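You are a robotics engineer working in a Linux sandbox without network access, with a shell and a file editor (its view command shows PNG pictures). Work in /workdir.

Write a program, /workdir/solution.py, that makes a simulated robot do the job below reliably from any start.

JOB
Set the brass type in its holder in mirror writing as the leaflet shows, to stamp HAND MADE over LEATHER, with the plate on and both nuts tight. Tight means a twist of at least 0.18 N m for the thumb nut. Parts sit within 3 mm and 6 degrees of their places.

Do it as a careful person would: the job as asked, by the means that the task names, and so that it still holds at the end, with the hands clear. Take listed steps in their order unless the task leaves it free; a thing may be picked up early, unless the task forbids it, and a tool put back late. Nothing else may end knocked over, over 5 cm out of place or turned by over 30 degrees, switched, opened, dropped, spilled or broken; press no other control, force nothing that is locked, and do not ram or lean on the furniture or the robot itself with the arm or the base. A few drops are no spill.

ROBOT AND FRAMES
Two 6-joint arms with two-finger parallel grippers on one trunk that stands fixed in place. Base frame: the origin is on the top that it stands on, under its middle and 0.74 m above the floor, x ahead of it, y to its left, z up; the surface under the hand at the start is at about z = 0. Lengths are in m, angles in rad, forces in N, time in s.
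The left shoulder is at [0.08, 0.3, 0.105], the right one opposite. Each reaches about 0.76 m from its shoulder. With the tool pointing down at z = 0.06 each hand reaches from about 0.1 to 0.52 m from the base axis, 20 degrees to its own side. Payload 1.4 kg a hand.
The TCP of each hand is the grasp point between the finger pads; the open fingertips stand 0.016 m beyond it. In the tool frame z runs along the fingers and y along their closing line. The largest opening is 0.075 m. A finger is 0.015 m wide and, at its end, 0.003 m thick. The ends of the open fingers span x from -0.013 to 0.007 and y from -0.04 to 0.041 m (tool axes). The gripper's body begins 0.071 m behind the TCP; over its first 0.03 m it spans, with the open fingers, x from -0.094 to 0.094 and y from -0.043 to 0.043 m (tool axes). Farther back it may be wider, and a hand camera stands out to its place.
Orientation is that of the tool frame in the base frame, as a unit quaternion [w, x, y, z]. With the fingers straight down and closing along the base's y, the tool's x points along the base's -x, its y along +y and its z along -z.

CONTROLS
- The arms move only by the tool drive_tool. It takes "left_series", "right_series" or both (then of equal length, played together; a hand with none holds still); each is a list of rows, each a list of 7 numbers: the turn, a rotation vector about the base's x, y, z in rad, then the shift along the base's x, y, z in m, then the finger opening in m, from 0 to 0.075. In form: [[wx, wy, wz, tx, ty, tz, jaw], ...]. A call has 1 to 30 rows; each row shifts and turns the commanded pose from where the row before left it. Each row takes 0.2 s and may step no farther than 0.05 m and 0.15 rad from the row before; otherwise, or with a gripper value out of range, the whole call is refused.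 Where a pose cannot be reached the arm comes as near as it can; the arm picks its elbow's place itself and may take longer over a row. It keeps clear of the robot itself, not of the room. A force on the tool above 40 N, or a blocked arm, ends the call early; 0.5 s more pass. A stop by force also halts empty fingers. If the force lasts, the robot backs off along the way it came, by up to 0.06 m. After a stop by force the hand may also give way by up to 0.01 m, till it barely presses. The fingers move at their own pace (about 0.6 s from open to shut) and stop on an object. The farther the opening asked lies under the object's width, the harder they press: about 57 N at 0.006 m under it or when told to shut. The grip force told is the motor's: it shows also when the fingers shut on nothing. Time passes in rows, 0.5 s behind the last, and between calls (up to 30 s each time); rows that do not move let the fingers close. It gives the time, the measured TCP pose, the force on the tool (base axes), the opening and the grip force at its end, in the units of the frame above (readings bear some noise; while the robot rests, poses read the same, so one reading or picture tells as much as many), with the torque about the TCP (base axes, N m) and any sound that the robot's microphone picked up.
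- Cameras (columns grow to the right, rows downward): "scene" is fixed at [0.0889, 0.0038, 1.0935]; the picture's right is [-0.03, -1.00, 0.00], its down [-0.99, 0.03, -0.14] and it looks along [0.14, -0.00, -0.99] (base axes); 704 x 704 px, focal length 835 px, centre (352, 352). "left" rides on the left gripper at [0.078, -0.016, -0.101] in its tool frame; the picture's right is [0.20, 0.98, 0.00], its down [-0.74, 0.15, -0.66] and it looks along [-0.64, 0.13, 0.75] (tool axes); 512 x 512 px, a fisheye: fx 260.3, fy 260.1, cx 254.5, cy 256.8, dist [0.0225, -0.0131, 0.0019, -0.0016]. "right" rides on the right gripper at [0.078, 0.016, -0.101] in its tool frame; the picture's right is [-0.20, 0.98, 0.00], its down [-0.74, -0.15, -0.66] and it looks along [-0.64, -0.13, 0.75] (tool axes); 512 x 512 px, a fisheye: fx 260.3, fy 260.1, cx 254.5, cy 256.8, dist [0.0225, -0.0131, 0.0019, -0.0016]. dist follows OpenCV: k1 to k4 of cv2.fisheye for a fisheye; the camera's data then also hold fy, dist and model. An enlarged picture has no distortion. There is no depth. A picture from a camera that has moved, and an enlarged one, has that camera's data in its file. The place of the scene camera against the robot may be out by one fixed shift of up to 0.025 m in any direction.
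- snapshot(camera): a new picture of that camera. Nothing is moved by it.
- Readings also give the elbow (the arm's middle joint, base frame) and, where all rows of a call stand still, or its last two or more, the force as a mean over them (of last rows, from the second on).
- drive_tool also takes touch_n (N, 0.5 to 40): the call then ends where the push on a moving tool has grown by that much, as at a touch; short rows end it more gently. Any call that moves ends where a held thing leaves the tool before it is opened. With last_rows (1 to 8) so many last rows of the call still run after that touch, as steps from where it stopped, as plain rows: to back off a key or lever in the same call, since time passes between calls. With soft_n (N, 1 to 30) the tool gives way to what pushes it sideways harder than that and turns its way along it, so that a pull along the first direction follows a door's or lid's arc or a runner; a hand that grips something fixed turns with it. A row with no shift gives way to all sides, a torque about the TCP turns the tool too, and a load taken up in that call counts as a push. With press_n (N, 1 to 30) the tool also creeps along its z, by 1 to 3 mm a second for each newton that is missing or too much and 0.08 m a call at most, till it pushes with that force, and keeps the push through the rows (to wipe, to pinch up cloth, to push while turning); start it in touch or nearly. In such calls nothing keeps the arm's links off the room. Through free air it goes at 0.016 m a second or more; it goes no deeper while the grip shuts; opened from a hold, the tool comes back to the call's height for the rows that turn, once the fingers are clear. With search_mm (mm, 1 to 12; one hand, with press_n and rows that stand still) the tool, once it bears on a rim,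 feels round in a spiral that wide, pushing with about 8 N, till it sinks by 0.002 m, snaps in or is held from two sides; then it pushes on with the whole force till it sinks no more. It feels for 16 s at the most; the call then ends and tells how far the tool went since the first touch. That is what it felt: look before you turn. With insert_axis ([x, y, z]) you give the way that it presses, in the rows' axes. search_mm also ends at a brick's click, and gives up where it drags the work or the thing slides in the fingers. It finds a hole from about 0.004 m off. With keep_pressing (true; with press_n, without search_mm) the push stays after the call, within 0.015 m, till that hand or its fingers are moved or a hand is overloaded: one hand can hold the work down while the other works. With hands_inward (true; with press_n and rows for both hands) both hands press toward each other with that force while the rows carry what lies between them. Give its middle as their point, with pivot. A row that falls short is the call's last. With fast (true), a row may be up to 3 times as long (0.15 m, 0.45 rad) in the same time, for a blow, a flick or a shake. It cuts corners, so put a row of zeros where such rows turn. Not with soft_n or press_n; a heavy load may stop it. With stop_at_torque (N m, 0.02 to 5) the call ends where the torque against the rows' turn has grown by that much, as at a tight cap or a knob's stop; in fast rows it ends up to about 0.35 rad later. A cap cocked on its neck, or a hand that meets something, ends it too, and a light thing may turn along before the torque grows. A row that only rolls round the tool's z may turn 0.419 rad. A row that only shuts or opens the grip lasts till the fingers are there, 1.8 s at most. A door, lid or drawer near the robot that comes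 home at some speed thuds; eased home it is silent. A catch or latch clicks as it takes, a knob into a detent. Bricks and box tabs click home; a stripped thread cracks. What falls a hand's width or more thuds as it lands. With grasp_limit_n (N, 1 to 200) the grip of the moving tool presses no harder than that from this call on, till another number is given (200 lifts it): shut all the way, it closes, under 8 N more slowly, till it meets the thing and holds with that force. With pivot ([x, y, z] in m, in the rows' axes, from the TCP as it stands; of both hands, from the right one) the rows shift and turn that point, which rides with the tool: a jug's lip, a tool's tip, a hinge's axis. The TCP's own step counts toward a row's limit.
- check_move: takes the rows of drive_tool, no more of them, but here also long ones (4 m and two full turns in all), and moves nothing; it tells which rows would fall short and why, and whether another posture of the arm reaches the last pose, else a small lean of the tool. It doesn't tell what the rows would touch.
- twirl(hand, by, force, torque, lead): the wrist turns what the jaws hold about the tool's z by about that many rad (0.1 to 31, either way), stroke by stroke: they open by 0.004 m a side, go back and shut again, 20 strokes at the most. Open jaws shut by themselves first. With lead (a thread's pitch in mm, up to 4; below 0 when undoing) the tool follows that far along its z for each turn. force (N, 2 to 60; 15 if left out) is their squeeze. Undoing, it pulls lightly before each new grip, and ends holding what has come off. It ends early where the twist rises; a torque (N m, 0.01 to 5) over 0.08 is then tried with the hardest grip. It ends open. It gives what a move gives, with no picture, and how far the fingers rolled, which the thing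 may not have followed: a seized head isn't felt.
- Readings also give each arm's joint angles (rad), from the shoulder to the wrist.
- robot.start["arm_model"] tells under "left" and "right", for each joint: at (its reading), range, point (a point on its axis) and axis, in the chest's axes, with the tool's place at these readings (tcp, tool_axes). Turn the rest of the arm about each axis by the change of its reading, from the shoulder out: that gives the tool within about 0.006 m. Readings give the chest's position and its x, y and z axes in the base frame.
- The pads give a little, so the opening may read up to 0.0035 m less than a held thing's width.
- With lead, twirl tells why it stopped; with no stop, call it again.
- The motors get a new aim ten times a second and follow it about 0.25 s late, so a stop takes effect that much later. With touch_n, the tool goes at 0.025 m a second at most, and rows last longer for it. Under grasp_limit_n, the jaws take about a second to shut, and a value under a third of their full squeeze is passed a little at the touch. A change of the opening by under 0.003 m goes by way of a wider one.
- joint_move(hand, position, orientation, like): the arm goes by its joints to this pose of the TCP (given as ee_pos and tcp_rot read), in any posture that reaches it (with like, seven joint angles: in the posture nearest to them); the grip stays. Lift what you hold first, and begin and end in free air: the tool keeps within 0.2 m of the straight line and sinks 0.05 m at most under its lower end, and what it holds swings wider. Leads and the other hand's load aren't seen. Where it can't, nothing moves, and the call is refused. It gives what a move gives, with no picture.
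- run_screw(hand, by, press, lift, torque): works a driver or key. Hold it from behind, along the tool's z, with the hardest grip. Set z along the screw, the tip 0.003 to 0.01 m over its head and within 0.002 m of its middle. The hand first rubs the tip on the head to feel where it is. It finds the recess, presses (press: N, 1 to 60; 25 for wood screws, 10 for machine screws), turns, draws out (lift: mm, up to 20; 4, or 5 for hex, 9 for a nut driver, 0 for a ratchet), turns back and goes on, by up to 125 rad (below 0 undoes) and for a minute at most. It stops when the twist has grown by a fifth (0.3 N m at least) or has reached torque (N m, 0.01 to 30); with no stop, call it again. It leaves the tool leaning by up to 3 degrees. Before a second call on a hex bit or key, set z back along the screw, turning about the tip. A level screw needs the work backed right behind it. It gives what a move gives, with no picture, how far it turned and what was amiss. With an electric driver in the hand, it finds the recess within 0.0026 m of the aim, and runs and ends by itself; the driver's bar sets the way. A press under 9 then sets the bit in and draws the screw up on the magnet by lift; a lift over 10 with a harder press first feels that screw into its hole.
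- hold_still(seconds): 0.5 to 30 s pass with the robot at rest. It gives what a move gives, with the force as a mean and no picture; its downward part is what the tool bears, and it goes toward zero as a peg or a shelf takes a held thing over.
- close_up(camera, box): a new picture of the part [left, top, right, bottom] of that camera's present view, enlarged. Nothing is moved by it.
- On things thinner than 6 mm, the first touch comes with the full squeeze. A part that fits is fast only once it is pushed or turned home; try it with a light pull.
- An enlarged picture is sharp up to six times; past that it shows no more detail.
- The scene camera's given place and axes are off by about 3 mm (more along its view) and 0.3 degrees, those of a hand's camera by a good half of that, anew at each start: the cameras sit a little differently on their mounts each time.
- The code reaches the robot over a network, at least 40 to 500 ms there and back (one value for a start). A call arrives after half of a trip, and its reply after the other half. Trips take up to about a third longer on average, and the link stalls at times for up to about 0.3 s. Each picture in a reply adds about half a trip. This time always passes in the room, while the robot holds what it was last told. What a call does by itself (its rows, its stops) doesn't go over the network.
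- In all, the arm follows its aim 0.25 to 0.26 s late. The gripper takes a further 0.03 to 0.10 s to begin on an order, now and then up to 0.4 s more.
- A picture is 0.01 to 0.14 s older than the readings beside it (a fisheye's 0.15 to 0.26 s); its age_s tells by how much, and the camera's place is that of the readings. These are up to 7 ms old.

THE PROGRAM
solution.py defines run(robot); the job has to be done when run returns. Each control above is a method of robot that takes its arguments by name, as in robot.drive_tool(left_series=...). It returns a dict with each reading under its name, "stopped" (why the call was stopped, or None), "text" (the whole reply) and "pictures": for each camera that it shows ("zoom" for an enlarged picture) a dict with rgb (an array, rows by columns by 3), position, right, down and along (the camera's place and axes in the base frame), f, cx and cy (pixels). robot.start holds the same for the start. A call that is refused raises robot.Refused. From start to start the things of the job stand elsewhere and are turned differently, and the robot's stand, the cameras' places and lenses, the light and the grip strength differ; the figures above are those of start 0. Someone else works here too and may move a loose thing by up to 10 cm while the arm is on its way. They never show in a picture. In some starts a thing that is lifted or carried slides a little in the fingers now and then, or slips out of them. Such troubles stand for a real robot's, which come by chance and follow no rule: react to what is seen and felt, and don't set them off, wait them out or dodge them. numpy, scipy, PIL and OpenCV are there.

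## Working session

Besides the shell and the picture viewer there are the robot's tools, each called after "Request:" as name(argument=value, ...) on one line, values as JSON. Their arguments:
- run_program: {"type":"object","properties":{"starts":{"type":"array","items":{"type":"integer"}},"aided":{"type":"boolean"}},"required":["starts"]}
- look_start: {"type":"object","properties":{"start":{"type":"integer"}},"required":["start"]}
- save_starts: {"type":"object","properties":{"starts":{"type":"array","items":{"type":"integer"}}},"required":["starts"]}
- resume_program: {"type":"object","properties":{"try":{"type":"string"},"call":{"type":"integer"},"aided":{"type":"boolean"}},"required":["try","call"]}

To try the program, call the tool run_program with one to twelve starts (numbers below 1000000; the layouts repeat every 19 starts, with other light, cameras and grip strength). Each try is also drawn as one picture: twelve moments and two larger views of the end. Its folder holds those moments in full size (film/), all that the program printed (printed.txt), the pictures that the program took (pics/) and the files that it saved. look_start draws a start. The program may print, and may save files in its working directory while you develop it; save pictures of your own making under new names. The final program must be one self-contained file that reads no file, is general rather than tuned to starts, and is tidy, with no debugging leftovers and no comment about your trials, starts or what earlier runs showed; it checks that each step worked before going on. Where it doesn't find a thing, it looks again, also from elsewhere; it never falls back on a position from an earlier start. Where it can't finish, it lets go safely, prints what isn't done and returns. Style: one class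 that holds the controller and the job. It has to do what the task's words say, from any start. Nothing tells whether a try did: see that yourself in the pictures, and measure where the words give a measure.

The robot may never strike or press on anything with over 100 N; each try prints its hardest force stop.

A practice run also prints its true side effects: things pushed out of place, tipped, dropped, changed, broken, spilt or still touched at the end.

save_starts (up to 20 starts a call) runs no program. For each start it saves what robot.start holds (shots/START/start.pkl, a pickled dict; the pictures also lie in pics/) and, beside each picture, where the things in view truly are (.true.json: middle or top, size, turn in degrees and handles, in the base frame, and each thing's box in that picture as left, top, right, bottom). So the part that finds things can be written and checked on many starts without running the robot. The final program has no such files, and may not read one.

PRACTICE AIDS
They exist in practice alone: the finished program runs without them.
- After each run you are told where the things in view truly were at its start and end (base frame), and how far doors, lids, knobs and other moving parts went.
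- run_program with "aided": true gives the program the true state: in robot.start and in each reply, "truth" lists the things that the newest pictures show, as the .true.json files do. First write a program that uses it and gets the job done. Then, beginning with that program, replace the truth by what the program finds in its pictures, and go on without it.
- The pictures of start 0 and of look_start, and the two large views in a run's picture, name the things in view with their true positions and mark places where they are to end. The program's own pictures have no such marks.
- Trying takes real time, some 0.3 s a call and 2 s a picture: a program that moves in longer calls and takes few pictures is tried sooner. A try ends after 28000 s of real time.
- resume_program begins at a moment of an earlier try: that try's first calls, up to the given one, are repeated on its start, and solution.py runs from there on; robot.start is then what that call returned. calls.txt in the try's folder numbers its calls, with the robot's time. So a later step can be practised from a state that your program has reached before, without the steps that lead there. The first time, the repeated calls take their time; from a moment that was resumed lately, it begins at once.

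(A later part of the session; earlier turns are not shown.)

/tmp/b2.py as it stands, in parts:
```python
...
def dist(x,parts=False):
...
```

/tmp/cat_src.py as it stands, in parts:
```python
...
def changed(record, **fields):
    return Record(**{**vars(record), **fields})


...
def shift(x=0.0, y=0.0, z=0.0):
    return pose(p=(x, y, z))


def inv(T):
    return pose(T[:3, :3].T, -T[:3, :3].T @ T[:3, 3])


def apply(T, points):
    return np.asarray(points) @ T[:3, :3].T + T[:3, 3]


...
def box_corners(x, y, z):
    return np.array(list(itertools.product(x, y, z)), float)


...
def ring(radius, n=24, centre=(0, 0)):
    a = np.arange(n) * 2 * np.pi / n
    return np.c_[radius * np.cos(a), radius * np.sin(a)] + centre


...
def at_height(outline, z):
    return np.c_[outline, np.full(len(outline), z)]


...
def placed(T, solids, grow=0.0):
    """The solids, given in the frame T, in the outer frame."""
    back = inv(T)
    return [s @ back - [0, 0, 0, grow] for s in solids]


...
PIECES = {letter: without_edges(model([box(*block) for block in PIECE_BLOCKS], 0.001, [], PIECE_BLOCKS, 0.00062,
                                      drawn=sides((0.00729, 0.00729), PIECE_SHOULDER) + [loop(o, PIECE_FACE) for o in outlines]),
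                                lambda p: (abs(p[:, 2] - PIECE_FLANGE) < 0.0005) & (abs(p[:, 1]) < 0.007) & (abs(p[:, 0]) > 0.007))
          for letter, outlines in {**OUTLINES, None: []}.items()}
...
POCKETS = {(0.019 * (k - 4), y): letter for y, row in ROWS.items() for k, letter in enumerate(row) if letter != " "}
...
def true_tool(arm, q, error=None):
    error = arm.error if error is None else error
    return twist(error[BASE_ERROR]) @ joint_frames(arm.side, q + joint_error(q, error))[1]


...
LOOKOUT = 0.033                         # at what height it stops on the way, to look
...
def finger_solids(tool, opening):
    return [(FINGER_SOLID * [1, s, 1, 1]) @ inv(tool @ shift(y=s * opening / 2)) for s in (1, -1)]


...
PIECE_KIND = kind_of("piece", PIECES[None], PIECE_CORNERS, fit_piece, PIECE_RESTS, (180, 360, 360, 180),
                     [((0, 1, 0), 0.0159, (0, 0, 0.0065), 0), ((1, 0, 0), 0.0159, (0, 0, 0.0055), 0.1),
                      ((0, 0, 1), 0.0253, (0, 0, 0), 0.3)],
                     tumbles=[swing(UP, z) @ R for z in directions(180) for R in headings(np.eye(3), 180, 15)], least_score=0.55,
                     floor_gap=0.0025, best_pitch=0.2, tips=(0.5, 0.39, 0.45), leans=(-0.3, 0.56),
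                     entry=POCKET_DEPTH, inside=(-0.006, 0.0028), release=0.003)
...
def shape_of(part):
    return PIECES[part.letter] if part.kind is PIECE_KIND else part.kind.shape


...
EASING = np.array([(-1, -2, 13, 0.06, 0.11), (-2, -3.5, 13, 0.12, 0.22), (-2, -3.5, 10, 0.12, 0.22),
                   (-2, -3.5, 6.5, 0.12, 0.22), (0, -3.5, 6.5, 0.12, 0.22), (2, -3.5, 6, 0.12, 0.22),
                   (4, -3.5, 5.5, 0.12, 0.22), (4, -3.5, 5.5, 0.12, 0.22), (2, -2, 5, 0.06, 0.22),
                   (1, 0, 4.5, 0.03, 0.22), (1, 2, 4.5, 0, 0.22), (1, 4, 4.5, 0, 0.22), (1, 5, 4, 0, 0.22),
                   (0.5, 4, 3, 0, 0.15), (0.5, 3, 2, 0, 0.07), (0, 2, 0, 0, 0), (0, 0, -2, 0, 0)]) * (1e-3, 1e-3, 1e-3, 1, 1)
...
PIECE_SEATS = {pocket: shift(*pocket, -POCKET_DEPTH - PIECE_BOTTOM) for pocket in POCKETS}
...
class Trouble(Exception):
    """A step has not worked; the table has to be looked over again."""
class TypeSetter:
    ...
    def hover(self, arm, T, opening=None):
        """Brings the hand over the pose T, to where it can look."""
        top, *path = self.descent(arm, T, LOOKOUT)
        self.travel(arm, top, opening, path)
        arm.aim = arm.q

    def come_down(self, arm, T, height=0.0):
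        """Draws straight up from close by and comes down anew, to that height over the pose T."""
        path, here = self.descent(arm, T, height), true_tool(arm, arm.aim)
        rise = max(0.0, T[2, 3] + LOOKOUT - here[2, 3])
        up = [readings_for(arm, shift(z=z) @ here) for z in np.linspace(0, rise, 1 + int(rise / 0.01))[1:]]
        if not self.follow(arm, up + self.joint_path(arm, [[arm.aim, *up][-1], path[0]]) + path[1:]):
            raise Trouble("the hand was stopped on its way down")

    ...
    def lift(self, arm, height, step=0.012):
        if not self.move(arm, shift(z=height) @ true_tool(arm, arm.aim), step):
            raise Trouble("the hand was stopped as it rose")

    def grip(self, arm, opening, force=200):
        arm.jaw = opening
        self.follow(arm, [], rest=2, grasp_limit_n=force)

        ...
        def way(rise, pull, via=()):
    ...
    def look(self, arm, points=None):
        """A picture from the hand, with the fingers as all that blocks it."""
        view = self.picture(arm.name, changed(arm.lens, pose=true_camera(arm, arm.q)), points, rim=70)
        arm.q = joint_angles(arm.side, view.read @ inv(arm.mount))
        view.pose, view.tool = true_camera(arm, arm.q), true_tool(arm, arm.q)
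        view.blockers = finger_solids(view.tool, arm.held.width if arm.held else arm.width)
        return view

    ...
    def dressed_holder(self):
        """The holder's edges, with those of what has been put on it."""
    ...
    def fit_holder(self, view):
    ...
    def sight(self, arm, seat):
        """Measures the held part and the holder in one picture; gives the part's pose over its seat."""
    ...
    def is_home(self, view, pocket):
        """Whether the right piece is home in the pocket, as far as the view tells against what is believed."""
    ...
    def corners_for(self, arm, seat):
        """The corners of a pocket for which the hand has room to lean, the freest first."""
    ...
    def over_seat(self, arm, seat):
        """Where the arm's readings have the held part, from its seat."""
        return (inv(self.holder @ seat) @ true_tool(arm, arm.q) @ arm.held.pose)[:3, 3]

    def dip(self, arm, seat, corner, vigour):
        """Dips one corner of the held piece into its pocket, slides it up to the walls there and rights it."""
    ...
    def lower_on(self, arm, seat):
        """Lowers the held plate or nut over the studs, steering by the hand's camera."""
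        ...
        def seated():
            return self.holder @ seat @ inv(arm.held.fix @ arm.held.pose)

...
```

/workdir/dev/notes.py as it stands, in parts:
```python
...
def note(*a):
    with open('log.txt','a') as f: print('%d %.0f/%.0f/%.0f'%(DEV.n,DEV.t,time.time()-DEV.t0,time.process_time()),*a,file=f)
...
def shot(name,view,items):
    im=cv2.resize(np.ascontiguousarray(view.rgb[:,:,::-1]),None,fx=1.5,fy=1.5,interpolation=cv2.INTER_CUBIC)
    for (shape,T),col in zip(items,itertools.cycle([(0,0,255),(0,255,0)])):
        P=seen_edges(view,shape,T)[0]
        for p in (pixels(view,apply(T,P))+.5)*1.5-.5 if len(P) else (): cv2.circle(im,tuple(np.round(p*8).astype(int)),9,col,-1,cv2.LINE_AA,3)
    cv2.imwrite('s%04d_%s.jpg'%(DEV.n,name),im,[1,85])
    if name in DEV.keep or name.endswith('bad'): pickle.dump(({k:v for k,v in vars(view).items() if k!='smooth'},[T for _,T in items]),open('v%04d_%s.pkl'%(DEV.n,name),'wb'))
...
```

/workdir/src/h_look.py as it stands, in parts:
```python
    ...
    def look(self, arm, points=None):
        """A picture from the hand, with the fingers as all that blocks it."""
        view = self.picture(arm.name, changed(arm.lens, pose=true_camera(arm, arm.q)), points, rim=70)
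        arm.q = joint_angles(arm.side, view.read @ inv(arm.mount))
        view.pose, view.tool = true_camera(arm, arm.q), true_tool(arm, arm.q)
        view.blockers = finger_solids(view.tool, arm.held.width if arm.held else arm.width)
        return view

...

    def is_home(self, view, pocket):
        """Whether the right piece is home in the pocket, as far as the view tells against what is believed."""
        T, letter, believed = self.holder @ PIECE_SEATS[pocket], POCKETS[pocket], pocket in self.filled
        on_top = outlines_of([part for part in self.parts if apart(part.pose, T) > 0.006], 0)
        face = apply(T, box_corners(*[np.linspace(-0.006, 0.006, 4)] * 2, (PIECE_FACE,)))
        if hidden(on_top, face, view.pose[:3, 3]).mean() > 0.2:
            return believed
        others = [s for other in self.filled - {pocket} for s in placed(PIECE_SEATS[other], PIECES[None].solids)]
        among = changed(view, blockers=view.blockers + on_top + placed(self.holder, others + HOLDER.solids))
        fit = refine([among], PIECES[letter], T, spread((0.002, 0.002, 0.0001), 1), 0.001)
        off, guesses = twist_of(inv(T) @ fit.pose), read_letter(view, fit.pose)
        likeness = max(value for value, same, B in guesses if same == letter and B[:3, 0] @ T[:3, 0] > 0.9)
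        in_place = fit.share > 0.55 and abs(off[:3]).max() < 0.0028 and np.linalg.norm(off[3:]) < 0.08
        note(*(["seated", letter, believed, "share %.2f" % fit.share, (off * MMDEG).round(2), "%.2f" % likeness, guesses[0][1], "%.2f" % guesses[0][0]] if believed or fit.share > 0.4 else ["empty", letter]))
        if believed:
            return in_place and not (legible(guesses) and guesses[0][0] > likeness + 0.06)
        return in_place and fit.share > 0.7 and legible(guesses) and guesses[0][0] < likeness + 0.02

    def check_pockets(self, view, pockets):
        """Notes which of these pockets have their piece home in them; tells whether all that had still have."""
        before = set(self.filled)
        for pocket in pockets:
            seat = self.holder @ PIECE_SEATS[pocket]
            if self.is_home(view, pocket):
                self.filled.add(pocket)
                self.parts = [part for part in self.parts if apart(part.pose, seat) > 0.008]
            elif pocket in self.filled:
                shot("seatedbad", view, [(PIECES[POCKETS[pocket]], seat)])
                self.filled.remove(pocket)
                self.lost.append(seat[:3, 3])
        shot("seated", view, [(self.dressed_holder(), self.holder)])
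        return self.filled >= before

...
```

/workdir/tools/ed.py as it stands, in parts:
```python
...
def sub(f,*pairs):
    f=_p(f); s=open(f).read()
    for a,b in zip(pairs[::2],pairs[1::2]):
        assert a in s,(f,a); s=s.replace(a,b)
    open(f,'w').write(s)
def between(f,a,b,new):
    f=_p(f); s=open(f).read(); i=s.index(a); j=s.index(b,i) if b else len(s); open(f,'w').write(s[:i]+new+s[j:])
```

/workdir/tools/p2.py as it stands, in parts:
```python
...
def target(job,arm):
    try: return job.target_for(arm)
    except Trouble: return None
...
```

```bash
cd /workdir; cat src/j_job.py; cat dev/full.py dev/notes.py dev/nuts.py
```

```text
    # ------------------------------------------------------------ handling

    def take(self, plan):
        """Picks the planned part up; gives the arm, or None if a closer look tells against it."""
        part = plan.part
        for slack in (0.0, 0.001, 0.002, 0.002, None):
            arm, T = plan.arm, part.pose @ plan.grip.approach
            self.park(but=arm)
            note("take", part.letter or part.kind.name, arm.name, "moves", plan.moves, "cost %.2f" % plan.cost, part.pose[:3, 3].round(3), "tool", tool_note(T))
            self.hover(arm, T, plan.grip.opening)
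            if slack is None:
                break
            self.relocate(arm, part)
            if not any(part is other for other in self.wanted()) or (plan := self.plan([part], slack)) is None:
                return None
            T = part.pose @ plan.grip.approach
            way = twist_of(inv(true_tool(arm, arm.q)) @ shift(z=LOOKOUT) @ T)
            if plan.arm is arm and np.linalg.norm(way[:3]) < 0.02 and np.linalg.norm(way[3:]) < 0.3:
                break
        self.type_checked &= not (part.askew and self.by_holder(part.pose))
        arm.aim, arm.jaw = arm.q, plan.grip.opening
        self.come_down(arm, T)
        off = self.home_in(arm, T)
        note("down off", (twist_of(inv(T) @ true_tool(arm, arm.q)) * MMDEG).round(1))
        if np.linalg.norm(off[:3]) > 0.0045:
            raise Trouble(f"the fingers did not get round a {part.kind.name}")
        self.grip(arm, 0.0)
        note("width %.1f of %.1f" % (arm.width * 1000, plan.grip.width * 1000))
        width = plan.grip.width
        if part is self.plate and -0.005 < arm.width - BAR_TO_RIM < 0.002:
            width, part.askew = BAR_TO_RIM, True
        if not -0.005 < arm.width - width < (WIDE_OPEN if plan.grip.blind else 0.0045):
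            self.grip(arm, plan.grip.opening)
            raise Trouble(f"the grip missed a {part.kind.name}")
        arm.held = Record(part=part, pose=twist(off * (1, 0, 1, 0, 1, 0)) @ inv(plan.grip.pose), width=width,
                          share=0.0, fix=np.eye(4), taken_at=T, blind=plan.grip.blind)
        self.lift(arm, HOVER)
        if not arm.held.blind:
            self.read_held(arm, self.inspect(arm))
        return arm

    def let_go(self, arm, opening):
        """Opens the fingers by that much and lifts the hand clear."""
        opening, arm.held = min(max(arm.held.width, arm.width) + opening, WIDE_OPEN), None
        self.grip(arm, opening)
        self.lift(arm, LOOKOUT + 0.005)

    def put_down(self, arm, target):
        """Stands the held part on the table and finds it again there."""
        part, T = arm.held.part, target.pose @ inv(arm.held.pose)
        note("stage", target.stage.rest, target.pose[:3, 3].round(3), "tip %.0f" % np.degrees(angle(target.pose[:3, 2], target.stage.pose[:3, 2])), tool_note(T))
        self.hover(arm, T)
        if arm.held.blind:
            part.letter = None
        else:
            self.inspect(arm)
        T = target.pose @ inv(arm.held.pose)
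        self.come_down(arm, T, 0.004)
        if apart(true_tool(arm, arm.q), T) > 0.009:
            raise Trouble("something is in the way where a part was to stand")
        self.move(arm, shift(z=-0.002) @ T, step=0.003)
        note("set down at", (twist_of(inv(T) @ true_tool(arm, arm.q)) * MMDEG).round(1))
        part.pose, part.askew = target.stage.pose, False
        self.let_go(arm, GAP * (1 + arm.held.blind))
        self.relocate(arm, part)

    @staticmethod
    def fix_distance(arm, high):
        """Corrects the held part's distance from the camera, as it seems that much higher than what it stands on."""
        if abs(high) < 0.004:
            tool, eye = true_tool(arm, arm.q), changed(arm.lens, pose=true_camera(arm, arm.q))
            T = tool @ arm.held.fix @ arm.held.pose
            arm.held.fix = inv(tool) @ pose(T[:3, :3], along_ray(eye, T[:3, 3], T[2, 3] - high)) @ inv(arm.held.pose)

    def corners_for(self, arm, seat):
        """The corners of a pocket for which the hand has room to lean, the freest first."""
        room = self.obstacles(arm)

        def freedom(corner):
            q = readings_for(arm, self.holder @ eased(seat, corner, 0, 0, 0.007, *EASING[:, 3:].max(0)) @ inv(arm.held.pose))
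            return min(self.clearance(arm, q, arm.width, room), 0.04 * leeway(q))

        corners = sorted(itertools.product((1, -1), repeat=2), key=freedom, reverse=True)
        note("corners", [(c, round(freedom(c) * 1000, 1)) for c in corners])
        return [corner for corner in corners if freedom(corner) > -0.001] or corners[:1]

    def over_seat(self, arm, seat):
        """Where the arm's readings have the held part, from its seat."""
        return (inv(self.holder @ seat) @ true_tool(arm, arm.q) @ arm.held.pose)[:3, 3]

    def dip(self, arm, seat, corner, vigour):
        """Dips one corner of the held piece into its pocket, slides it up to the walls there and rights it."""
        to_tool, arm.aim = inv(arm.held.pose), arm.q
        self.come_down(arm, self.holder @ seat @ to_tool, EASING[0, 2])
        lag = self.over_seat(arm, seat)[2] - EASING[0, 2]
        note("over", (self.over_seat(arm, seat) * 1000).round(1), corner)
        if lag > 0.006:
            self.lost.append((self.holder @ seat)[:3, 3])
            raise Trouble("something lies on a pocket")
        steps, arm.aim = EASING.copy(), (arm.aim + arm.q) / 2
        steps[:, :2] += 0.15 * vigour * np.maximum(steps[:, :2], 0)
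        steps[:, 2] -= (max(0.0, lag / 2) + 0.0007 * vigour) * (steps[:, 2] < POCKET_DEPTH)
        self.follow(arm, [readings_for(arm, self.holder @ eased(seat, corner, *step) @ to_tool) for step in steps])

    def ease_in(self, arm, seat):
        """Brings the held piece down into its pocket."""
        corners = self.corners_for(arm, seat)
        self.hover(arm, self.holder @ seat @ inv(arm.held.pose))
        for attempt in range(7):
            self.sight(arm, seat)
            self.dip(arm, seat, corners[attempt % len(corners)], min(attempt, 4))
            off = self.over_seat(arm, seat)
            note("eased", (off * 1000).round(1))
            if PIECE_KIND.inside[0] < off[2] < PIECE_KIND.inside[1] and abs(off[:2]).max() < 0.0045:
                return
            shot("blocked", self.look(arm, (T := true_tool(arm, arm.q) @ arm.held.pose)[:3, 3] + box_corners(*[(-0.025, 0.025)] * 3)), [(shape_of(arm.held.part), T), (self.dressed_holder(), self.holder)])
            self.lift(arm, LOOKOUT - EASING[-1, 2], 0.008)
        raise Trouble("a piece does not go into its pocket")

    def lower_on(self, arm, seat):
        """Lowers the held plate or nut over the studs, steering by the hand's camera."""
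        kind = arm.held.part.kind
        feet = kind.corners[kind.corners[:, 2] < kind.corners[:, 2].min() + 1e-4]

        def seated():
            return self.holder @ seat @ inv(arm.held.fix @ arm.held.pose)

        self.hover(arm, seated())
        self.sight(arm, seat)
        arm.aim, pushes = arm.q, 0
        for attempt in range(14):
            aside = np.r_[np.zeros((2, 2)), ring(0.0012, 6)[[0, 3, 1, 4, 2, 5]]][pushes % 8]
            self.come_down(arm, self.holder @ shift(*aside) @ inv(self.holder) @ seated(), kind.entry + 0.003)
            over = self.sight(arm, seat)
            miss = abs(apply(seat @ over, feet) - apply(seat, feet) - (*aside, 0))[:, :2].max()
            note("over", (twist_of(over) * MMDEG).round(2), "miss %.2f" % (miss * 1000))
            arm.aim = (arm.aim + arm.q) / 2
            if miss > 0.001 + 0.0001 * attempt:
                continue
            self.move(arm, shift(*self.holder[:3, 2] * (kind.release - over[2, 3])) @ true_tool(arm, arm.aim), step=0.003)
            over, pushes = self.sight(arm, seat), pushes + 1
            note("pushed", (twist_of(over) * MMDEG).round(2))
            if kind.inside[0] < over[2, 3] < kind.inside[1] and abs(over[:2, 3]).max() < 0.002:
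                return
            if kind is NUT_KIND and over[2, 3] > kind.inside[1]:
                self.fix_distance(arm, over[2, 3] - kind.entry)
        raise Trouble(f"a {kind.name} does not go on")

    def set_piece(self, arm, target):
        part = arm.held.part
        self.ease_in(arm, target.seat)
        self.forget(part)
        self.filled.add(target.place)
        self.type_checked &= len(self.filled) < len(POCKETS)
        self.let_go(arm, 0.008)
        view = self.look(arm, apply(self.holder, at_height(ring(0.05, centre=target.place), 0.005)))
        self.fit_holder(view)
        if not self.check_pockets(view, [target.place]):
            raise Trouble("a piece is not home in its pocket")

    def set_plate(self, arm, target):
        self.lower_on(arm, target.seat)
        self.plate.pose, self.plate.askew = self.holder @ target.seat, True
        self.let_go(arm, 0.012)
        self.check_plate(arm)

    def set_nut(self, arm, target):
        part = arm.held.part
        self.lower_on(arm, target.seat)
        self.forget(part)
        self.nuts_on[target.place] = False
        self.let_go(arm, GAP)

    def deliver(self, arm):
        """Brings the held part into its seat, or to where it can be gripped for that."""
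        part, target = arm.held.part, self.target_for(arm)
        if target.seat is None:
            return self.put_down(arm, target)
        note("seat", target.place, tool_note(self.holder @ target.seat @ inv(arm.held.pose)))
        {"piece": self.set_piece, "plate": self.set_plate, "nut": self.set_nut}[part.kind.name](arm, target)

    def spin(self, arm, path):
        """Turns the nut through one stroke with a light grip and goes back; tells whether it ran free."""
        self.home_in(arm, true_tool(arm, path[0]), tries=1)
        self.grip(arm, 0.0, force=12)
        free = arm.width > NUT_GRIPPED and self.follow(arm, path[1:], stop_at_torque=0.12)
        k = np.argmin(np.linalg.norm(path - arm.q, axis=1))
        note("stroke", free, k, len(path), "%.1f" % (arm.width * 1000), (twist_of(inv(true_tool(arm, path[k])) @ true_tool(arm, arm.q)) * MMDEG).round(1), arm.torque)
        self.grip(arm, NUT_OPENING)
        self.follow(arm, path[k::-1])
        return free

    def firm_up(self, arm, path):
        """Turns the nut on in small steps with the full grip; tells whether the wrist has felt it tight."""
        self.grip(arm, 0.0)
        twists, tight = [], False
        for q in np.linspace(path[:-1], path[1:], 4, endpoint=False, axis=1).reshape(-1, 6)[1:32]:
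            if not self.follow(arm, [q]):
                break
            twists.append(arm.torque @ self.holder[:3, 2])
            if tight := len(twists) > 1 and np.mean(twists[-2:]) > FIRM or sum(t > ENOUGH for t in twists) > 5:
                break
        note("firm", tight, np.round(twists, 2))
        self.follow(arm, [arm.q])
        self.grip(arm, NUT_OPENING)
        return tight

    def run_down(self, arm, path, binds):
        """Gives the nut two turns, after backing it off if it binds; tells whether it became snug on the way."""
        if binds:
            self.follow(arm, path[1:])
            self.spin(arm, path[::-1])
            self.follow(arm, path[-2::-1])
        return not all(self.spin(arm, path) for _ in range(math.ceil(4 * np.pi / STROKE_STEP / (len(path) - 1))))

    def comes_off(self, arm, stud, place):
        """Pulls with a faint grip at the nut that has this pose; tells whether it has come off with the hand."""
        self.grip(arm, 0.0, force=1.5)
        T = true_tool(arm, arm.q)
        if self.move(arm, shift(z=LOOKOUT) @ true_tool(arm, arm.aim), step=0.004):
            self.grip(arm, 0.0)
        note("pulled %.1f" % (arm.width * 1000))
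        if arm.width < NUT_GRIPPED or apart(true_tool(arm, arm.q), T) < 0.015:
            self.grip(arm, NUT_OPENING)
            self.move(arm, shift(z=LOOKOUT) @ T)
            return False
        del self.nuts_on[stud]
        self.parts.append(part_for(NUT_KIND, Record(pose=place, letter=None)))
        arm.held = Record(part=self.parts[-1], pose=inv(T) @ place, width=2 * NUT_RADIUS, share=0.0, fix=np.eye(4),
                          taken_at=T, blind=False)
        self.inspect(arm)
        return True

    def tighten(self, stud):
        """Runs the nut down its stud till it is snug on the plate, and then makes it tight.

        A nut whose thread does not take is put on anew; the other way up, if it has slid all the way down.
        """
        arm, stroke = self.stroke_round(stud)
        self.park(but=arm)
        self.hover(arm, self.holder @ stroke[0], NUT_OPENING)
        snug, tight, lowest, stalled = False, False, np.inf, 0
        for attempt in range(16):
            height = self.nut_height(arm, stud)
            down, (lowest, stalled) = height < 0.0025, (height, 0) if height < lowest - 0.001 else (lowest, stalled + 1)
            if tight and down:
                self.nuts_on[stud] = True
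                return
            path, arm.aim = np.array([readings_for(arm, self.holder @ T) for T in stroke]), arm.q
            self.come_down(arm, self.holder @ stroke[0])
            self.home_in(arm, self.holder @ stroke[0])
            if stalled == 5 or down and attempt == 0:
                if self.comes_off(arm, stud, self.holder @ NUT_SEATS[stud] @ shift(z=height) @ (OVERTURN if down else np.eye(4))):
                    return self.deliver(arm)
                continue
            if down and (snug or stalled == 3):
                snug, tight = False, self.firm_up(arm, path)
            else:
                snug, tight = self.run_down(arm, path, snug), False
            self.lift(arm, LOOKOUT)
        raise Trouble("a nut does not become tight")

    # ------------------------------------------------------------ the job

    def wanted(self):
        """The parts that may be handled next: the type first, then the plate, then the nuts."""
        if self.plate and self.plate.askew and not self.plate_on:
            return [self.plate]
        if len(self.filled) < len(POCKETS):
            pieces = [part for part in self.parts if part.kind is PIECE_KIND and self.seats(part)]
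            read = [part for part in pieces if part.letter]
            return read + [part for part in pieces if not part.letter and (part.askew or len(read) < len(POCKETS) - len(self.filled))]
        if not self.plate_on:
            return [self.plate] if self.plate and self.type_checked else []
        return [part for part in self.parts if part.kind is NUT_KIND]

    def undone(self):
        """What is still to do, in words."""
        empty = [letter for pocket, letter in POCKETS.items() if pocket not in self.filled]
        loose = len(STUDS) - sum(self.nuts_on.values())
        return [f"set the type {' '.join(empty)}"] * bool(empty) + ["put the plate on"] * (not self.plate_on) \
            + [f"tighten {loose} of the nuts"] * bool(loose)

    def step(self):
        """Tightens a nut, or moves one part."""
        if loose := [stud for stud, tight in self.nuts_on.items() if not tight]:
            return self.tighten(loose[0])
        self.proofread()
        parts = self.wanted()
        if (plan := self.plan(parts)) is None:
            return self.look_closer(parts)
        if arm := self.take(plan):
            self.deliver(arm)

    def recover(self):
        """Brings the hands up after a step has failed, and puts what they hold back where it was taken."""
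        for arm in self.arms:
            arm.aim = arm.q
            if not arm.parked and true_tool(arm, arm.q)[2, 3] < 0.085:
                if not arm.held and arm.jaw == 0 and arm.width > 0.004:
                    self.grip(arm, arm.width + GAP)
                self.move(arm, shift(z=0.035) @ true_tool(arm, arm.q))
            if arm.held:
                self.hover(arm, arm.held.taken_at)
                self.come_down(arm, arm.held.taken_at, 0.002)
                self.let_go(arm, GAP)

    def attempt(self, *actions):
        """Does the actions in turn; tells whether all have worked."""
        try:
            for action in actions:
                action()
        except (Trouble, self.robot.Refused) as trouble:
            note("TROUBLE", trouble)
            self.last_trouble = str(trouble)
            for arm in (arm for arm in self.arms if not arm.parked):
                self.shunned.append((arm.name, arm.q))
                self.type_checked &= not self.by_holder(true_tool(arm, arm.q))
            return False
        return True

    def run(self):
        self.attempt(self.swing_aside)
        in_order, furthest, idle = False, 0, 0
        while self.undone() and idle < PATIENCE:
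            in_order = self.attempt(self.step) if in_order else self.attempt(self.recover, self.survey)
            progress = len(self.filled) + self.plate_on + sum(1 + tight for tight in self.nuts_on.values())
            furthest, idle = max(furthest, progress), 0 if progress > furthest else idle + 1
            self.unrest = 0.08 * max(0, idle - 2)
        if not self.attempt(self.recover, self.park):
            self.attempt(self.recover, self.park)
        print(f"Not done: {'; '.join(self.undone())} ({self.last_trouble})." if self.undone()
              else "The type is set, the plate is on and both nuts are tight.")


def run(robot):
    TypeSetter(robot).run()
DEV.keep={'held','rel','nut','plate','sweep','blocked'}
PATIENCE=12
_att=TypeSetter.attempt
def attempt(s,*a):
    if time.time()-DEV.t0>4800: raise RuntimeError('wall clock')
    return _att(s,*a)
TypeSetter.attempt=attempt


# ---- dev only
cv2.setNumThreads(1)
import time, os, pickle, traceback
MMDEG=np.array([1e3]*3+[180/np.pi]*3)
DEV=Record(t=0,n=0,t0=time.time(),robot=None,keep=set(),truth=None)
np.set_printoptions(suppress=True,linewidth=200)
def note(*a):
    with open('log.txt','a') as f: print('%d %.0f/%.0f/%.0f'%(DEV.n,DEV.t,time.time()-DEV.t0,time.process_time()),*a,file=f)
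def tool_note(T): return 'pitch %.0f side %.0f head %.0f'%(np.degrees(math.atan2(-T[2,0],-T[2,2])),np.degrees(math.asin(T[2,1])),np.degrees(math.atan2(T[1,0],T[0,0])))
def shot(name,view,items):
    im=cv2.resize(np.ascontiguousarray(view.rgb[:,:,::-1]),None,fx=1.5,fy=1.5,interpolation=cv2.INTER_CUBIC)
    for (shape,T),col in zip(items,itertools.cycle([(0,0,255),(0,255,0)])):
        P=seen_edges(view,shape,T)[0]
        for p in (pixels(view,apply(T,P))+.5)*1.5-.5 if len(P) else (): cv2.circle(im,tuple(np.round(p*8).astype(int)),9,col,-1,cv2.LINE_AA,3)
    cv2.imwrite('s%04d_%s.jpg'%(DEV.n,name),im,[1,85])
    if name in DEV.keep or name.endswith('bad'): pickle.dump(({k:v for k,v in vars(view).items() if k!='smooth'},[T for _,T in items]),open('v%04d_%s.pkl'%(DEV.n,name),'wb'))
class Spy:
    def __init__(s,r): s.r=r; s.start=r.start; s.Refused=r.Refused
    def __getattr__(s,k):
        def f(**kw):
            r=getattr(s.r,k)(**kw); DEV.n+=1; DEV.t=r.get('time_s',DEV.t); DEV.last=r
            with open('raw.pkl','ab') as fh: pickle.dump((DEV.n,k,kw,{a:b for a,b in r.items() if a not in('pictures','truth')}),fh)
            return r
        return f
def run(robot):
    if 'BLOB' in globals():
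        job=TypeSetter.__new__(TypeSetter); job.robot=Spy(robot); job.arms=[Record(held=None),Record(held=None)]; job.random=np.random.default_rng(0); job.doubted=[]; job.shunned=[]; job.lost=[]; job.barred=[]; job.likely=None; job.holder_sure=job.type_checked=True; job.last_trouble=None; restore(job,BLOB)
    else: job=TypeSetter(Spy(robot))
    try: main(job)
    except Exception: note(traceback.format_exc()); print('CRASH',traceback.format_exc()[-600:])
def main(job):
    if 'BLOB' in globals(): job.swing_aside=lambda:None; job.survey=lambda:job.__dict__.pop('survey')
    job.run()
def said(r): return ' | '.join(l for l in r['text'].split('\n') if not l.startswith(('left_','right_','time_s','chest')))[:500]
KINDS={k.name:k for k in (PIECE_KIND,NUT_KIND,PLATE_KIND)}
def pack(p): return p and {**{k:v for k,v in vars(p).items() if k!='view'},'kind':p.kind.name}
def unpack(d): return d and Record(**{'askew':False,'seen_close':False,**d,'kind':KINDS[d['kind']]})
def dump(job):
    d={k:v for k,v in vars(job).items() if k not in('robot','arms','parts','plate','random','swing_aside','survey')}
    d.update(parts=[pack(p) for p in job.parts],plate=pack(job.plate),arms=[{**vars(a),'held':None,'lens':changed(a.lens,rgb=None,smooth=None)} for a in job.arms],n=DEV.n)
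    pickle.dump(d,open('state%04d.pkl'%DEV.n,'wb'))
def restore(job,blob):
    import base64
    d=pickle.loads(base64.b64decode(blob)); DEV.n=d.pop('n')
    for a,x in zip(job.arms,d.pop('arms')): vars(a).update(x)
    vars(job).update(d); job.parts=[unpack(p) for p in d['parts']]; job.plate=unpack(d['plate'])
    if job.plate and hasattr(job.plate,'on_bars'): job.plate.askew=not vars(job.plate).pop('on_bars')
_step=TypeSetter.step
def step(self): dump(self); _step(self)
TypeSetter.step=step
DEV.keep={'sight','held','rel','nut','plate','sweep'}
TypeSetter.wanted=lambda s:[p for p in s.parts if p.kind is NUT_KIND] if s.plate_on else [s.plate]*bool(s.plate)
TypeSetter.undone=lambda s:['nuts']*(sum(s.nuts_on.values())<2)
TypeSetter.proofread=lambda s:None
TypeSetter.missing=lambda s:[NUT_KIND]*(s.lacking(NUT_KIND)>0)
PATIENCE=10
_att=TypeSetter.attempt
def attempt(s,*a):
    if time.time()-DEV.t0>2300: raise RuntimeError('wall clock')
    return _att(s,*a)
TypeSetter.attempt=attempt
```

```bash
cd /workdir; cat tools/ed.py tools/lib.py tools/p2.py tools/state.py tools/lg2.sh; grep -h -A1 "home in" runs/034_start*/log.txt | cut -c1-150 | head -70
```

```text
import os; os.chdir('/workdir')
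def _p(f): return f if '/' in f else 'src/%s.py'%f
def sub(f,*pairs):
    f=_p(f); s=open(f).read()
    for a,b in zip(pairs[::2],pairs[1::2]):
        assert a in s,(f,a); s=s.replace(a,b)
    open(f,'w').write(s)
def between(f,a,b,new):
    f=_p(f); s=open(f).read(); i=s.index(a); j=s.index(b,i) if b else len(s); open(f,'w').write(s[:i]+new+s[j:])
import os; os.environ['OMP_NUM_THREADS']='1'; os.environ['OPENBLAS_NUM_THREADS']='1'
import glob, sys, pickle, json, time
sys.path.insert(0,'/workdir/tools')
from mont import mont
from u import load
_src=''.join(open(_f).read() for _f in ['/workdir/src/head.py']+sorted(glob.glob('/workdir/src/[a-z]_*.py')))
_f='/tmp/cat_src.py'; open(_f,'w').write(_src); exec(compile(_src,_f,'exec'))
def quatR(q): return Rotation.from_quat([q[1],q[2],q[3],q[0]]).as_matrix()
def draw(view,shape,T,size=400,pad=1.3,im=None,col=(0,255,0)):
    P,_,_=seen_edges(view,shape,T); P=P if len(P) else shape.points; uv=pixels(view,apply(T,P)); ok=in_view(view,uv)
    if ok.any(): uv=uv[ok]
    c=(uv.min(0)+uv.max(0))/2; h=max((uv.max(0)-uv.min(0)).max()/2*pad,10); s=size/(2*h)
    M=np.array([[s,0,size/2-s*c[0]],[0,s,size/2-s*c[1]]]); im=cv2.warpAffine(np.ascontiguousarray(view.rgb[:,:,::-1]),M,(size,size),flags=cv2.INTER_CUBIC)
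    im=(255*(im/255.)**0.75).astype(np.uint8)
    for p in uv@M[:,:2].T+M[:,2]: cv2.circle(im,tuple(np.round(p*8).astype(int)),7,(0,0,255),-1,cv2.LINE_AA,3)
    return im
def label(im,t): cv2.putText(im,str(t),(3,im.shape[0]-6),0,.45,(0,255,255),1); return im
def closed(o,z): return at_height(np.r_[o,o[:1]],z)

np.set_printoptions(precision=4,suppress=True,linewidth=170)
def scenes(): return dict(sorted({int(f.split('start')[1].split('/')[0]):f for f in glob.glob('/workdir/runs/00[78]_start*/log.pkl')}.items()))
MMDEG=np.array([1e3]*3+[180/np.pi]*3); VERB=[0]
def note(*a):
    if VERB[0]: print(*a,flush=True)
def shot(*a): pass
def tool_note(T): return 'pitch %.0f side %.0f head %.0f'%(np.degrees(math.atan2(-T[2,0],-T[2,2])),np.degrees(math.asin(T[2,1])),np.degrees(math.atan2(T[1,0],T[0,0])))
def loadv(f):
    d,Ts=pickle.load(open(f,'rb')); v=Record(**{"glare":True,**d}); v.smooth=cv2.GaussianBlur(v.rgb.astype(np.float32),(0,0),0.7); return v,Ts
def crop(v,p,half,size,items=(),gamma=.55):
    """camera-fixed crop round world point p; half in m"""
    c=pixels(v,np.array([p]))[0]; s=size/(2*half/pixel_size(v,p)); M=np.array([[s,0,size/2-s*c[0]],[0,s,size/2-s*c[1]]])
    im=cv2.warpAffine(np.ascontiguousarray(v.rgb[:,:,::-1]),M,(size,size),flags=cv2.INTER_CUBIC); im=(255*(im/255.)**gamma).astype(np.uint8)
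    for (shape,T),col in zip(items,[(0,0,255),(0,255,0)]*9):
        P,_,ex=seen_edges(v,shape,T)
        for q,e in zip(pixels(v,apply(T,P))@M[:,:2].T+M[:,2],ex): cv2.circle(im,tuple(np.round(q*8).astype(int)),8,col if e==1 else (255,255,0),-1,cv2.LINE_AA,3)
    return im
import sys; sys.path.insert(0,'/workdir/tools')
from lib import *
TypeSetter.held_back=lambda s,a,p:-1 if min(elbow_room(a,q) for q in p[-4:])>0.003 else len(p)-1
def target(job,arm):
    try: return job.target_for(arm)
    except Trouble: return None
def load_job(s):
    L=pickle.load(open(scenes()[s],'rb')); job=TypeSetter(Record(start=L['start'])); job.take_readings(L['park']); Y=Record(**pickle.load(open(f'/tmp/lay{s}.pkl','rb')))
    job.slab,job.leaflet,job.holder=Y.slab,Y.leaflet,Y.holder; job.plate=Record(kind=PLATE_KIND,pose=Y.plate,letter=None,askew=False,seen_close=False)
    job.parts=[Record(kind=PIECE_KIND if k=='piece' else NUT_KIND,pose=T,letter=l,askew=False,seen_close=True) for k,T,l in Y.parts]
    for a in job.arms: a.parked=a.calibrated=True; a.aim=a.q
    if s==3:
        for a in job.arms: a.error[BASE_ERROR]=(-.01,.01,0,0,0,0); a.from_world=shift(.01,-.01)
    job.parts=[p for p in job.parts if not (s==9 and p.kind is PIECE_KIND and not p.letter and abs(p.pose[1,3])>.45)]
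    need=list(POCKETS.values())+list('KFB')
    for p in job.parts:
        if p.letter in need: need.remove(p.letter)
    for p in job.parts: p.true=p.letter or ((need or ['K']).pop(0) if p.kind is PIECE_KIND else None)
    return job,need
if __name__=='__main__':
  for s in map(int,sys.argv[1:]):
    job,need=load_job(s); out=[]; t0=time.time(); worst=0
    for n in range(70):
        if not job.undone(): break
        t1=time.time(); w=job.wanted()
        if not w:
            if len(job.filled)<17: out.append('unseen:'+''.join(l for p,l in POCKETS.items() if p not in job.filled)); job.filled=set(POCKETS); continue
            out.append('unseen nut'); break
        plan=job.plan(w)
        if plan is None:
            out.append('NOPLAN'+str([(p.letter or p.kind.name,p.pose[:3,3].round(3).tolist(),round(np.degrees(angle(p.pose[:3,2],UP)))) for p in w]))
            if len(job.filled)<17: job.filled=set(POCKETS); job.parts=[p for p in job.parts if all(p is not x for x in w)]; continue
            if not job.plate_on: job.plate_on=True; continue
            break
        arm,part=plan.arm,plan.part
        for a in job.arms: a.parked=a is not arm; a.q=job.parking(a)
        arm.held=Record(part=part,pose=inv(plan.grip.pose),width=plan.grip.width,blind=plan.grip.blind,taken_at=part.pose@plan.grip.approach); arm.width=plan.grip.width
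        tg=target(job,arm); worst=max(worst,time.time()-t1)
        if tg is None: out.append('NOTARGET'); break
        name=('#' if plan.grip.blind else '!'*(plan.grip.plain is not plan.grip))+(part.letter or {'piece':'?','plate':'P','nut':'o'}[part.kind.name])
        if tg.seat is None:
            part.pose=tg.stage.pose; arm.q=readings_for(arm,shift(z=HOVER)@tg.pose@plan.grip.pose); out.append(f'{name}{arm.name[0]}>{plan.moves}')
            if part.pose[2,2]>.9: part.letter=part.true
        else:
            arm.q=readings_for(arm,shift(z=HOVER)@job.holder@tg.seat@plan.grip.pose); out.append(f'{name}{arm.name[0]}')
            if part.kind is PLATE_KIND: job.plate_on=True
            else:
                job.parts=[p for p in job.parts if p is not part]
                if part.kind is NUT_KIND: job.nuts_on[tg.place]=True
                else: job.filled.add(tg.place)
        arm.held=None
    print(s,len(out),'%.0fs worst %.0f'%(time.time()-t0,worst),' '.join(out),flush=True)
exec(open('/workdir/tools/lib.py').read())
import base64
f=sys.argv[1]; d=pickle.load(open(f,'rb'))
if 'lens' not in d['arms'][0]:
    st=pickle.load(open('/workdir/shots/%s/start.pkl'%f.split('start')[1].split('/')[0],'rb'))
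    for a in d['arms']: a['lens']=changed(view_of(st['pictures'][a['name']]),rgb=None,smooth=None)
open('/workdir/dev/state.py','w').write("BLOB=%r\n"%base64.b64encode(pickle.dumps(d)).decode())
#!/bin/sh
# lg2.sh RUN a b [width]: short log
awk -v a=$2 -v b=$3 '$1>=a && $1<=b' /workdir/runs/$1/log.txt | grep -vE "^[0-9]+ [0-9/]+ (same|travel|holder share|held near|above|width|cal |over|held letter|down off|held share|seated|eased|seat |stroke (True|False)|nut share|check |holder votes|corners|home in|set down|empty)" | sed -E 's#^([0-9]+) ([0-9]+)/([0-9]+)/([0-9]+)#\1 \4#; s/(calibrated \[[^]]*\]).*/\1/; s/(survey \[[^]]*\]).*/\1/; s/joints allow.*\] \[/[/; s/ +/ /g' | cut -c1-${4:-120}
211 416/871/101 home in [-1.5  1.2 -4.4 -0.1 -0.4 -0.1]
212 417/873/101 down off [-0.5  0.8  0.1 -0.3  0.   0. ]
--
226 440/916/103 home in [-1.4  1.2 -2.4 -0.6 -0.3 -0.2]
227 441/919/103 home in [-1.6  1.  -2.3 -0.2 -0.2  0.1]
228 442/921/103 down off [-1.6  0.6 -2.1 -0.2 -0.2  0.1]
--
428 844/1684/217 home in [-2.7  1.  -1.1 -0.  -0.9 -0.1]
429 845/1685/217 home in [-2.8  0.5 -1.1 -0.4 -0.3  0. ]
430 847/1687/217 down off [-2.6  1.3 -1.  -0.2 -0.2  0.2]
--
477 940/1831/231 home in [-2.9  0.4 -3.   0.1 -0.4  0. ]
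478 942/1832/231 down off [-1.   1.1 -1.8 -0.1 -0.1  0.1]
--
679 1376/2694/271 home in [ 2.6 -1.1 -2.2  0.1  0.3  0.2]
682 1392/2746/271 stroke True 29 30 23.4 [-1.5  0.2 -0.7 -0.7 -0.5 -0.5] [ 0.03 -0.12  0.03]
685 1400/2784/271 home in [ 4.6  3.4 -1.3 -0.6  1.1  0.4]
688 1414/2844/272 stopped stopped in row 28 (right hand): the torque grew by the amount asked; the commanded pose is now the measured one [-0.3, 0.6, 
--
694 1433/2888/272 home in [ 4.7  2.6 -3.2 -0.2  1.1 -0.5]
697 1447/2934/272 stroke True 29 30 23.4 [ 3.9  1.3 -1.9  1.6 -0.4  0.6] [ 0.02 -0.07 -0.02]
701 1462/2992/272 home in [24.6 20.6 -2.8 -2.9  4.8  3.2]
704 1473/3033/272 stopped stopped in row 13 (right hand): the held thing left the tool; the commanded pose is now the measured one [-1.9, -1.2, -1.5]
--
724 1526/3165/343 home in [ 1.3  0.9 -3.7 -0.1  0.2 -0. ]
725 1528/3168/343 home in [ 0.5  0.5 -3.4 -0.1  0.3  0.4]
729 1538/3198/343 pulled 0.0
--
733 1544/3206/343 home in [ 0.9 -0.9 -4.2  0.2  0.2  0.1]
734 1545/3210/343 home in [ 0.3 -1.1 -3.9  0.2  0.2  0. ]
735 1546/3212/343 home in [ 0.3 -0.9 -3.3  0.8  0.3  0.1]
738 1551/3229/343 stopped stopped in row 3 (right hand): the torque grew by the amount asked; the commanded pose is now the measured one [-0.3, 1.4, 1
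--
743 1558/3246/344 home in [-0.8 -0.6 -3.4  0.1 -0.2 -0.2]
744 1559/3250/344 home in [-0.8 -0.8 -3.1  0.3 -0.2 -0.2]
746 1567/3273/344 home in [-19.   20.1  -4.3  -5.7  -3.9   1.2]
748 1573/3294/344 stroke False 0 30 0.0 [16.9  4.1 -2.  -1.   4.6 -0.3] [-0.11 -0.09 -0.03]
751 1582/3327/344 home in [-43.  -27.6  -2.8  12.8   0.3  -3.4]
753 1590/3348/344 stroke False 0 30 0.2 [18.9 30.4 15.7 -7.9  4.2  1.8] [-0.02 -0.02  0.01]
--
866 1875/3891/413 home in [ 2.  -2.1  0.3 -0.3  0.1 -0.1]
869 1884/3907/413 stroke True 28 29 23.8 [-0.4  0.2  0.   0.3 -0.4 -0.3] [-0.08  0.01  0.02]
--
874 1896/3921/414 home in [ 2.1 -0.1 -2.2  0.2  0.2 -0. ]
877 1909/3946/414 stroke True 28 29 24.7 [ 0.7 -0.3  0.6 -0.1 -0.1 -0.2] [0.06 0.04 0.07]
--
890 1950/4026/414 home in [ 2.3 -1.3 -2.1  0.1  0.3  0.1]
905 1966/4062/415 firm True [0.08 0.08 0.16 0.14 0.2  0.16 0.26 0.28 0.33 0.34 0.37 0.41 0.44]
--
52 164/329/51 home in [-2.3 -0.3 -1.8  0.1 -0.4 -0.3]
53 166/331/51 down off [-0.2 -1.1 -0.1  0.   0.  -0. ]
--
302 719/1321/143 home in [ 2.2 -3.9 -3.5  0.7  0.2  0.4]
303 721/1325/143 home in [ 1.9 -3.7 -3.   0.9  0.6  0.4]
304 722/1329/143 down off [ 1.9 -3.3 -2.5  1.1  0.4  0. ]
--
322 771/1430/169 home in [ 1.4 -1.3 -3.2  0.4  0.1  0.3]
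323 772/1438/169 home in [ 1.2 -1.3 -2.9  0.4  0.1  0.3]
324 774/1445/169 down off [ 1.3 -1.2 -2.7  0.5  0.3 -0.1]
--
339 806/1507/173 home in [ 2.7 -1.7  0.6 -0.   0.1  0.1]
340 807/1509/173 down off [-0.5  0.9 -0.  -0.   0.2 -0.1]
--
408 962/1736/188 home in [ 4.3  0.4  4.9  0.1  0.6 -0.1]
409 964/1737/188 home in [-1.1 -0.9 -2.7 -0.2  0.1  0.1]
410 966/1738/188 down off [-1.   0.4  0.1 -0.  -0.2 -0.1]
--
524 1235/2155/233 home in [-1.7  0.6 -3.3 -0.1 -0.7  0. ]
525 1237/2156/233 down off [-0.1  0.3 -0.9  0.1  0.1 -0.1]
--
```

```bash
cd /workdir; cat > /tmp/e1.py <<'EOF'
import sys; sys.path.insert(0,'/workdir/tools')
from ed import *
# A
sub('h_look','finger_solids(view.tool, arm.held.width if arm.held else arm.width)','finger_solids(view.tool, arm.held.width if arm.held and arm.jaw == 0 else arm.width)')
sub('h_look','''    def is_home(self, view, pocket):
        """Whether the right piece is home in the pocket, as far as the view tells against what is believed."""
        T, letter, believed = self.holder @ PIECE_SEATS[pocket], POCKETS[pocket], pocket in self.filled
''','''    def is_home(self, view, pocket, believed):
        """Whether the right piece is home in the pocket, as far as the view tells against what is believed."""
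        T, letter = self.holder @ PIECE_SEATS[pocket], POCKETS[pocket]
''','if self.is_home(view, pocket):','if self.is_home(view, pocket, pocket in self.filled):')
between('j_job','    def ease_in(','    def lower_on(','''    def sinks_home(self, arm, pocket):
        """Loosens the grip on a piece in the mouth of its pocket; tells whether it has sunk home, or else grips it again."""
        arm.aim = arm.q
        self.grip(arm, arm.held.width + 0.005)
        view = self.look(arm, apply(self.holder, at_height(ring(0.05, centre=pocket), 0.005)))
        piece = placed(self.holder @ PIECE_SEATS[pocket], PIECES[None].solids, 0.003)
        self.fit_holder(changed(view, blockers=view.blockers + piece))
        shot("loosened", view, [(PIECES[POCKETS[pocket]], self.holder @ PIECE_SEATS[pocket]), (self.dressed_holder(), self.holder)])
        if self.is_home(view, pocket, True):
            return True
        self.grip(arm, 0.0)
        return False

    def ease_in(self, arm, pocket, seat):
        """Brings the held piece down into its pocket; a neighbour may keep the fingers from taking it all the way."""
        corners = self.corners_for(arm, seat)
        crowded = any(math.dist(pocket, other) < 0.02 for other in self.filled)
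        self.hover(arm, self.holder @ seat @ inv(arm.held.pose))
        for attempt, aside in enumerate((0, 0, 0, 0.002, -0.002, 0.003, -0.003)):
            self.sight(arm, seat)
            self.dip(arm, shift(x=aside) @ seat, corners[attempt % len(corners)], min(attempt, 4))
            off = self.over_seat(arm, seat)
            note("eased", (off * 1000).round(1))
            if PIECE_KIND.inside[0] < off[2] and abs(off[:2]).max() < 0.0045:
                if off[2] < PIECE_KIND.inside[1] or off[2] < 0.007 and (crowded or attempt > 1) and attempt and self.sinks_home(arm, pocket):
                    return
            shot("blocked", self.look(arm, (T := true_tool(arm, arm.q) @ arm.held.pose)[:3, 3] + box_corners(*[(-0.025, 0.025)] * 3)), [(shape_of(arm.held.part), T), (self.dressed_holder(), self.holder)])
            self.lift(arm, LOOKOUT - (arm.aim is not arm.q) * 0 - EASING[-1, 2], 0.008)
        raise Trouble("a piece does not go into its pocket")

''')
sub('j_job',' - (arm.aim is not arm.q) * 0','')
sub('j_job','self.ease_in(arm, target.seat)','self.ease_in(arm, target.place, target.seat)')
# C
sub('j_job','''            self.come_down(arm, self.holder @ shift(*aside) @ inv(self.holder) @ seated(), kind.entry + 0.003)
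''','''            above = self.holder @ shift(*aside, height) @ inv(self.holder) @ seated()
            self.come_down(arm, shift(z=-height) @ above, height)
''','arm.aim, pushes = arm.q, 0','arm.aim, pushes, height = arm.q, 0, kind.entry + 0.003')
EOF
python3 /tmp/e1.py; grep -h "eased" runs/034_start*/log.txt | awk '{gsub(/[\[\]]/," "); print $6}' | sort -n | awk '{a[int($1+10)-10]++} END{for(k=-5;k<14;k++) print k, a[k]}'; for s in 221 227 223; do echo $s; grep -E "eased|seat \(|TROUBLE" runs/034_start$s/log.txt | cut -c1-100 | awk '{ $2=""; print}' | tail -32; done
```

```text
-5 
-4 
-3 11
-2 61
-1 75
0 33
1 10
2 6
3 11
4 4
5 22
6 22
7 9
8 2
9 
10 
11 
12 
13 
221
649  eased [ 1.3 -0.2 7.2]
654  eased [0.1 0.5 5.8]
659  eased [-0.4 0.1 5.8]
664  eased [ 1.4 -0.5 7. ]
666  TROUBLE a piece does not go into its pocket
701  seat (0.056999999999999995, -0.017) pitch 13 side 0 head -87
707  eased [0.3 0.1 5.9]
712  eased [ 1.5 -1.6 5.8]
717  eased [ 0.2 -0.2 5.3]
722  eased [ 2.4 -0.1 5.2]
727  eased [ 2.3 -1.6 4.2]
732  eased [ 3.6 -0.7 4.4]
737  eased [ 0.3 -0.7 5.5]
739  TROUBLE a piece does not go into its pocket
775  seat (0.056999999999999995, -0.017) pitch 0 side -0 head 94
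780  eased [ 0.4 -0. 5.9]
785  eased [-0.2 0. 6.2]
790  eased [0.8 0.2 6.4]
795  eased [-0. -0.4 6.6]
800  eased [ 0.7 -0.5 6.9]
805  eased [1.4 0.8 7.2]
810  eased [-0.3 -0.1 6.8]
812  TROUBLE a piece does not go into its pocket
846  seat (0.056999999999999995, -0.017) pitch -0 side -0 head -87
852  eased [ 1.2 -1. 7. ]
857  eased [ 0.6 -0.4 5.5]
862  eased [ 1.6 -1.6 6.6]
867  eased [ 0.6 -0. 5.6]
872  eased [ 1.9 -1.7 6.2]
877  eased [-0.2 -0.7 5.3]
882  eased [ 0.9 -0.9 5.5]
884  TROUBLE a piece does not go into its pocket
227
106  seat (-0.038, 0.017) pitch 14 side 0 head -90
110  eased [-2. -0. -0.3]
119  seat (0.056999999999999995, -0.017) pitch 20 side 0 head -90
123  eased [-1.1 0.4 -0.8]
132  seat (0.076, 0.017) pitch 21 side -0 head -90
136  eased [ 0.6 0.2 -0.4]
146  seat (-0.076, 0.017) pitch 21 side 0 head -90
151  eased [-2.2 -0.3 -0.5]
161  seat (-0.056999999999999995, -0.017) pitch 19 side 0 head -180
166  eased [-0.5 -0.2 0.7]
175  seat (0.019, -0.017) pitch 28 side -1 head -90
180  eased [-2.2 -0.6 -0.7]
190  seat (-0.076, -0.017) pitch 28 side -0 head -90
194  eased [-1.9 -0.1 0. ]
206  seat (-0.019, 0.017) pitch 18 side -0 head -90
211  eased [-1.4 -0.2 1.9]
223  seat (0.019, 0.017) pitch 14 side -0 head 90
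228  eased [-0.8 -0.8 0.6]
242  seat (-0.056999999999999995, 0.017) pitch 27 side -1 head 91
247  eased [0.7 1.4 7. ]
252  eased [ 3.1 -1.4 6.2]
257  eased [3.1 3.5 6. ]
262  eased [2. 0.9 5.3]
267  eased [ 3.3 -0.3 5. ]
272  eased [3.2 5. 6.1]
277  eased [1.4 1.5 5. ]
279  TROUBLE a piece does not go into its pocket
314  TROUBLE a part slipped out of the fingers
341  TROUBLE a piece is not where it was
372  TROUBLE something is in the way where a part was to stand
405  TROUBLE a piece is not where it was
435  TROUBLE a piece is not where it was
223
283  eased [ 0.2 1.1 -0.6]
323  seat (0.076, -0.017) pitch 29 side 1 head 90
327  eased [ 1.7 1.3 -1.3]
350  seat (0.038, -0.017) pitch -13 side -0 head -90
356  eased [ 1.9 -1.3 4.4]
361  eased [-1.3 1. 3.4]
366  eased [-1.2 1.1 3.6]
371  eased [-0.6 1.1 2.9]
376  eased [-0.7 1.1 2.9]
381  eased [-1.3 1.4 3.3]
386  eased [-1.5 1.6 3.4]
388  TROUBLE a piece does not go into its pocket
426  seat (-0.076, 0.017) pitch -12 side -0 head -89
432  eased [1.2 0.6 0.3]
463  seat (-0.019, 0.017) pitch 1 side 1 head 90
467  eased [-0.4 1.2 -1.8]
520  seat (0.0, -0.017) pitch 7 side -1 head -90
525  eased [-0.1 0.2 -0.8]
543  seat (0.038, -0.017) pitch 8 side -1 head -89
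548  eased [-2. 0.9 3.8]
553  eased [-0.9 1.9 3.1]
558  eased [-1.2 1. 3.2]
563  eased [-1.2 1.3 3.4]
568  eased [-1.5 1.2 3.3]
573  eased [-1.2 1.8 2.1]
597  TROUBLE the fingers did not get round a piece
639  seat (0.019, 0.017) pitch 27 side 1 head 90
643  eased [ 2.7 1.8 -1.5]
655  TROUBLE the hand did not get where it was sent
682  TROUBLE no part that is needed is found within reach
717  TROUBLE no part that is needed is found within reach
754  TROUBLE no part that is needed is found within reach
```

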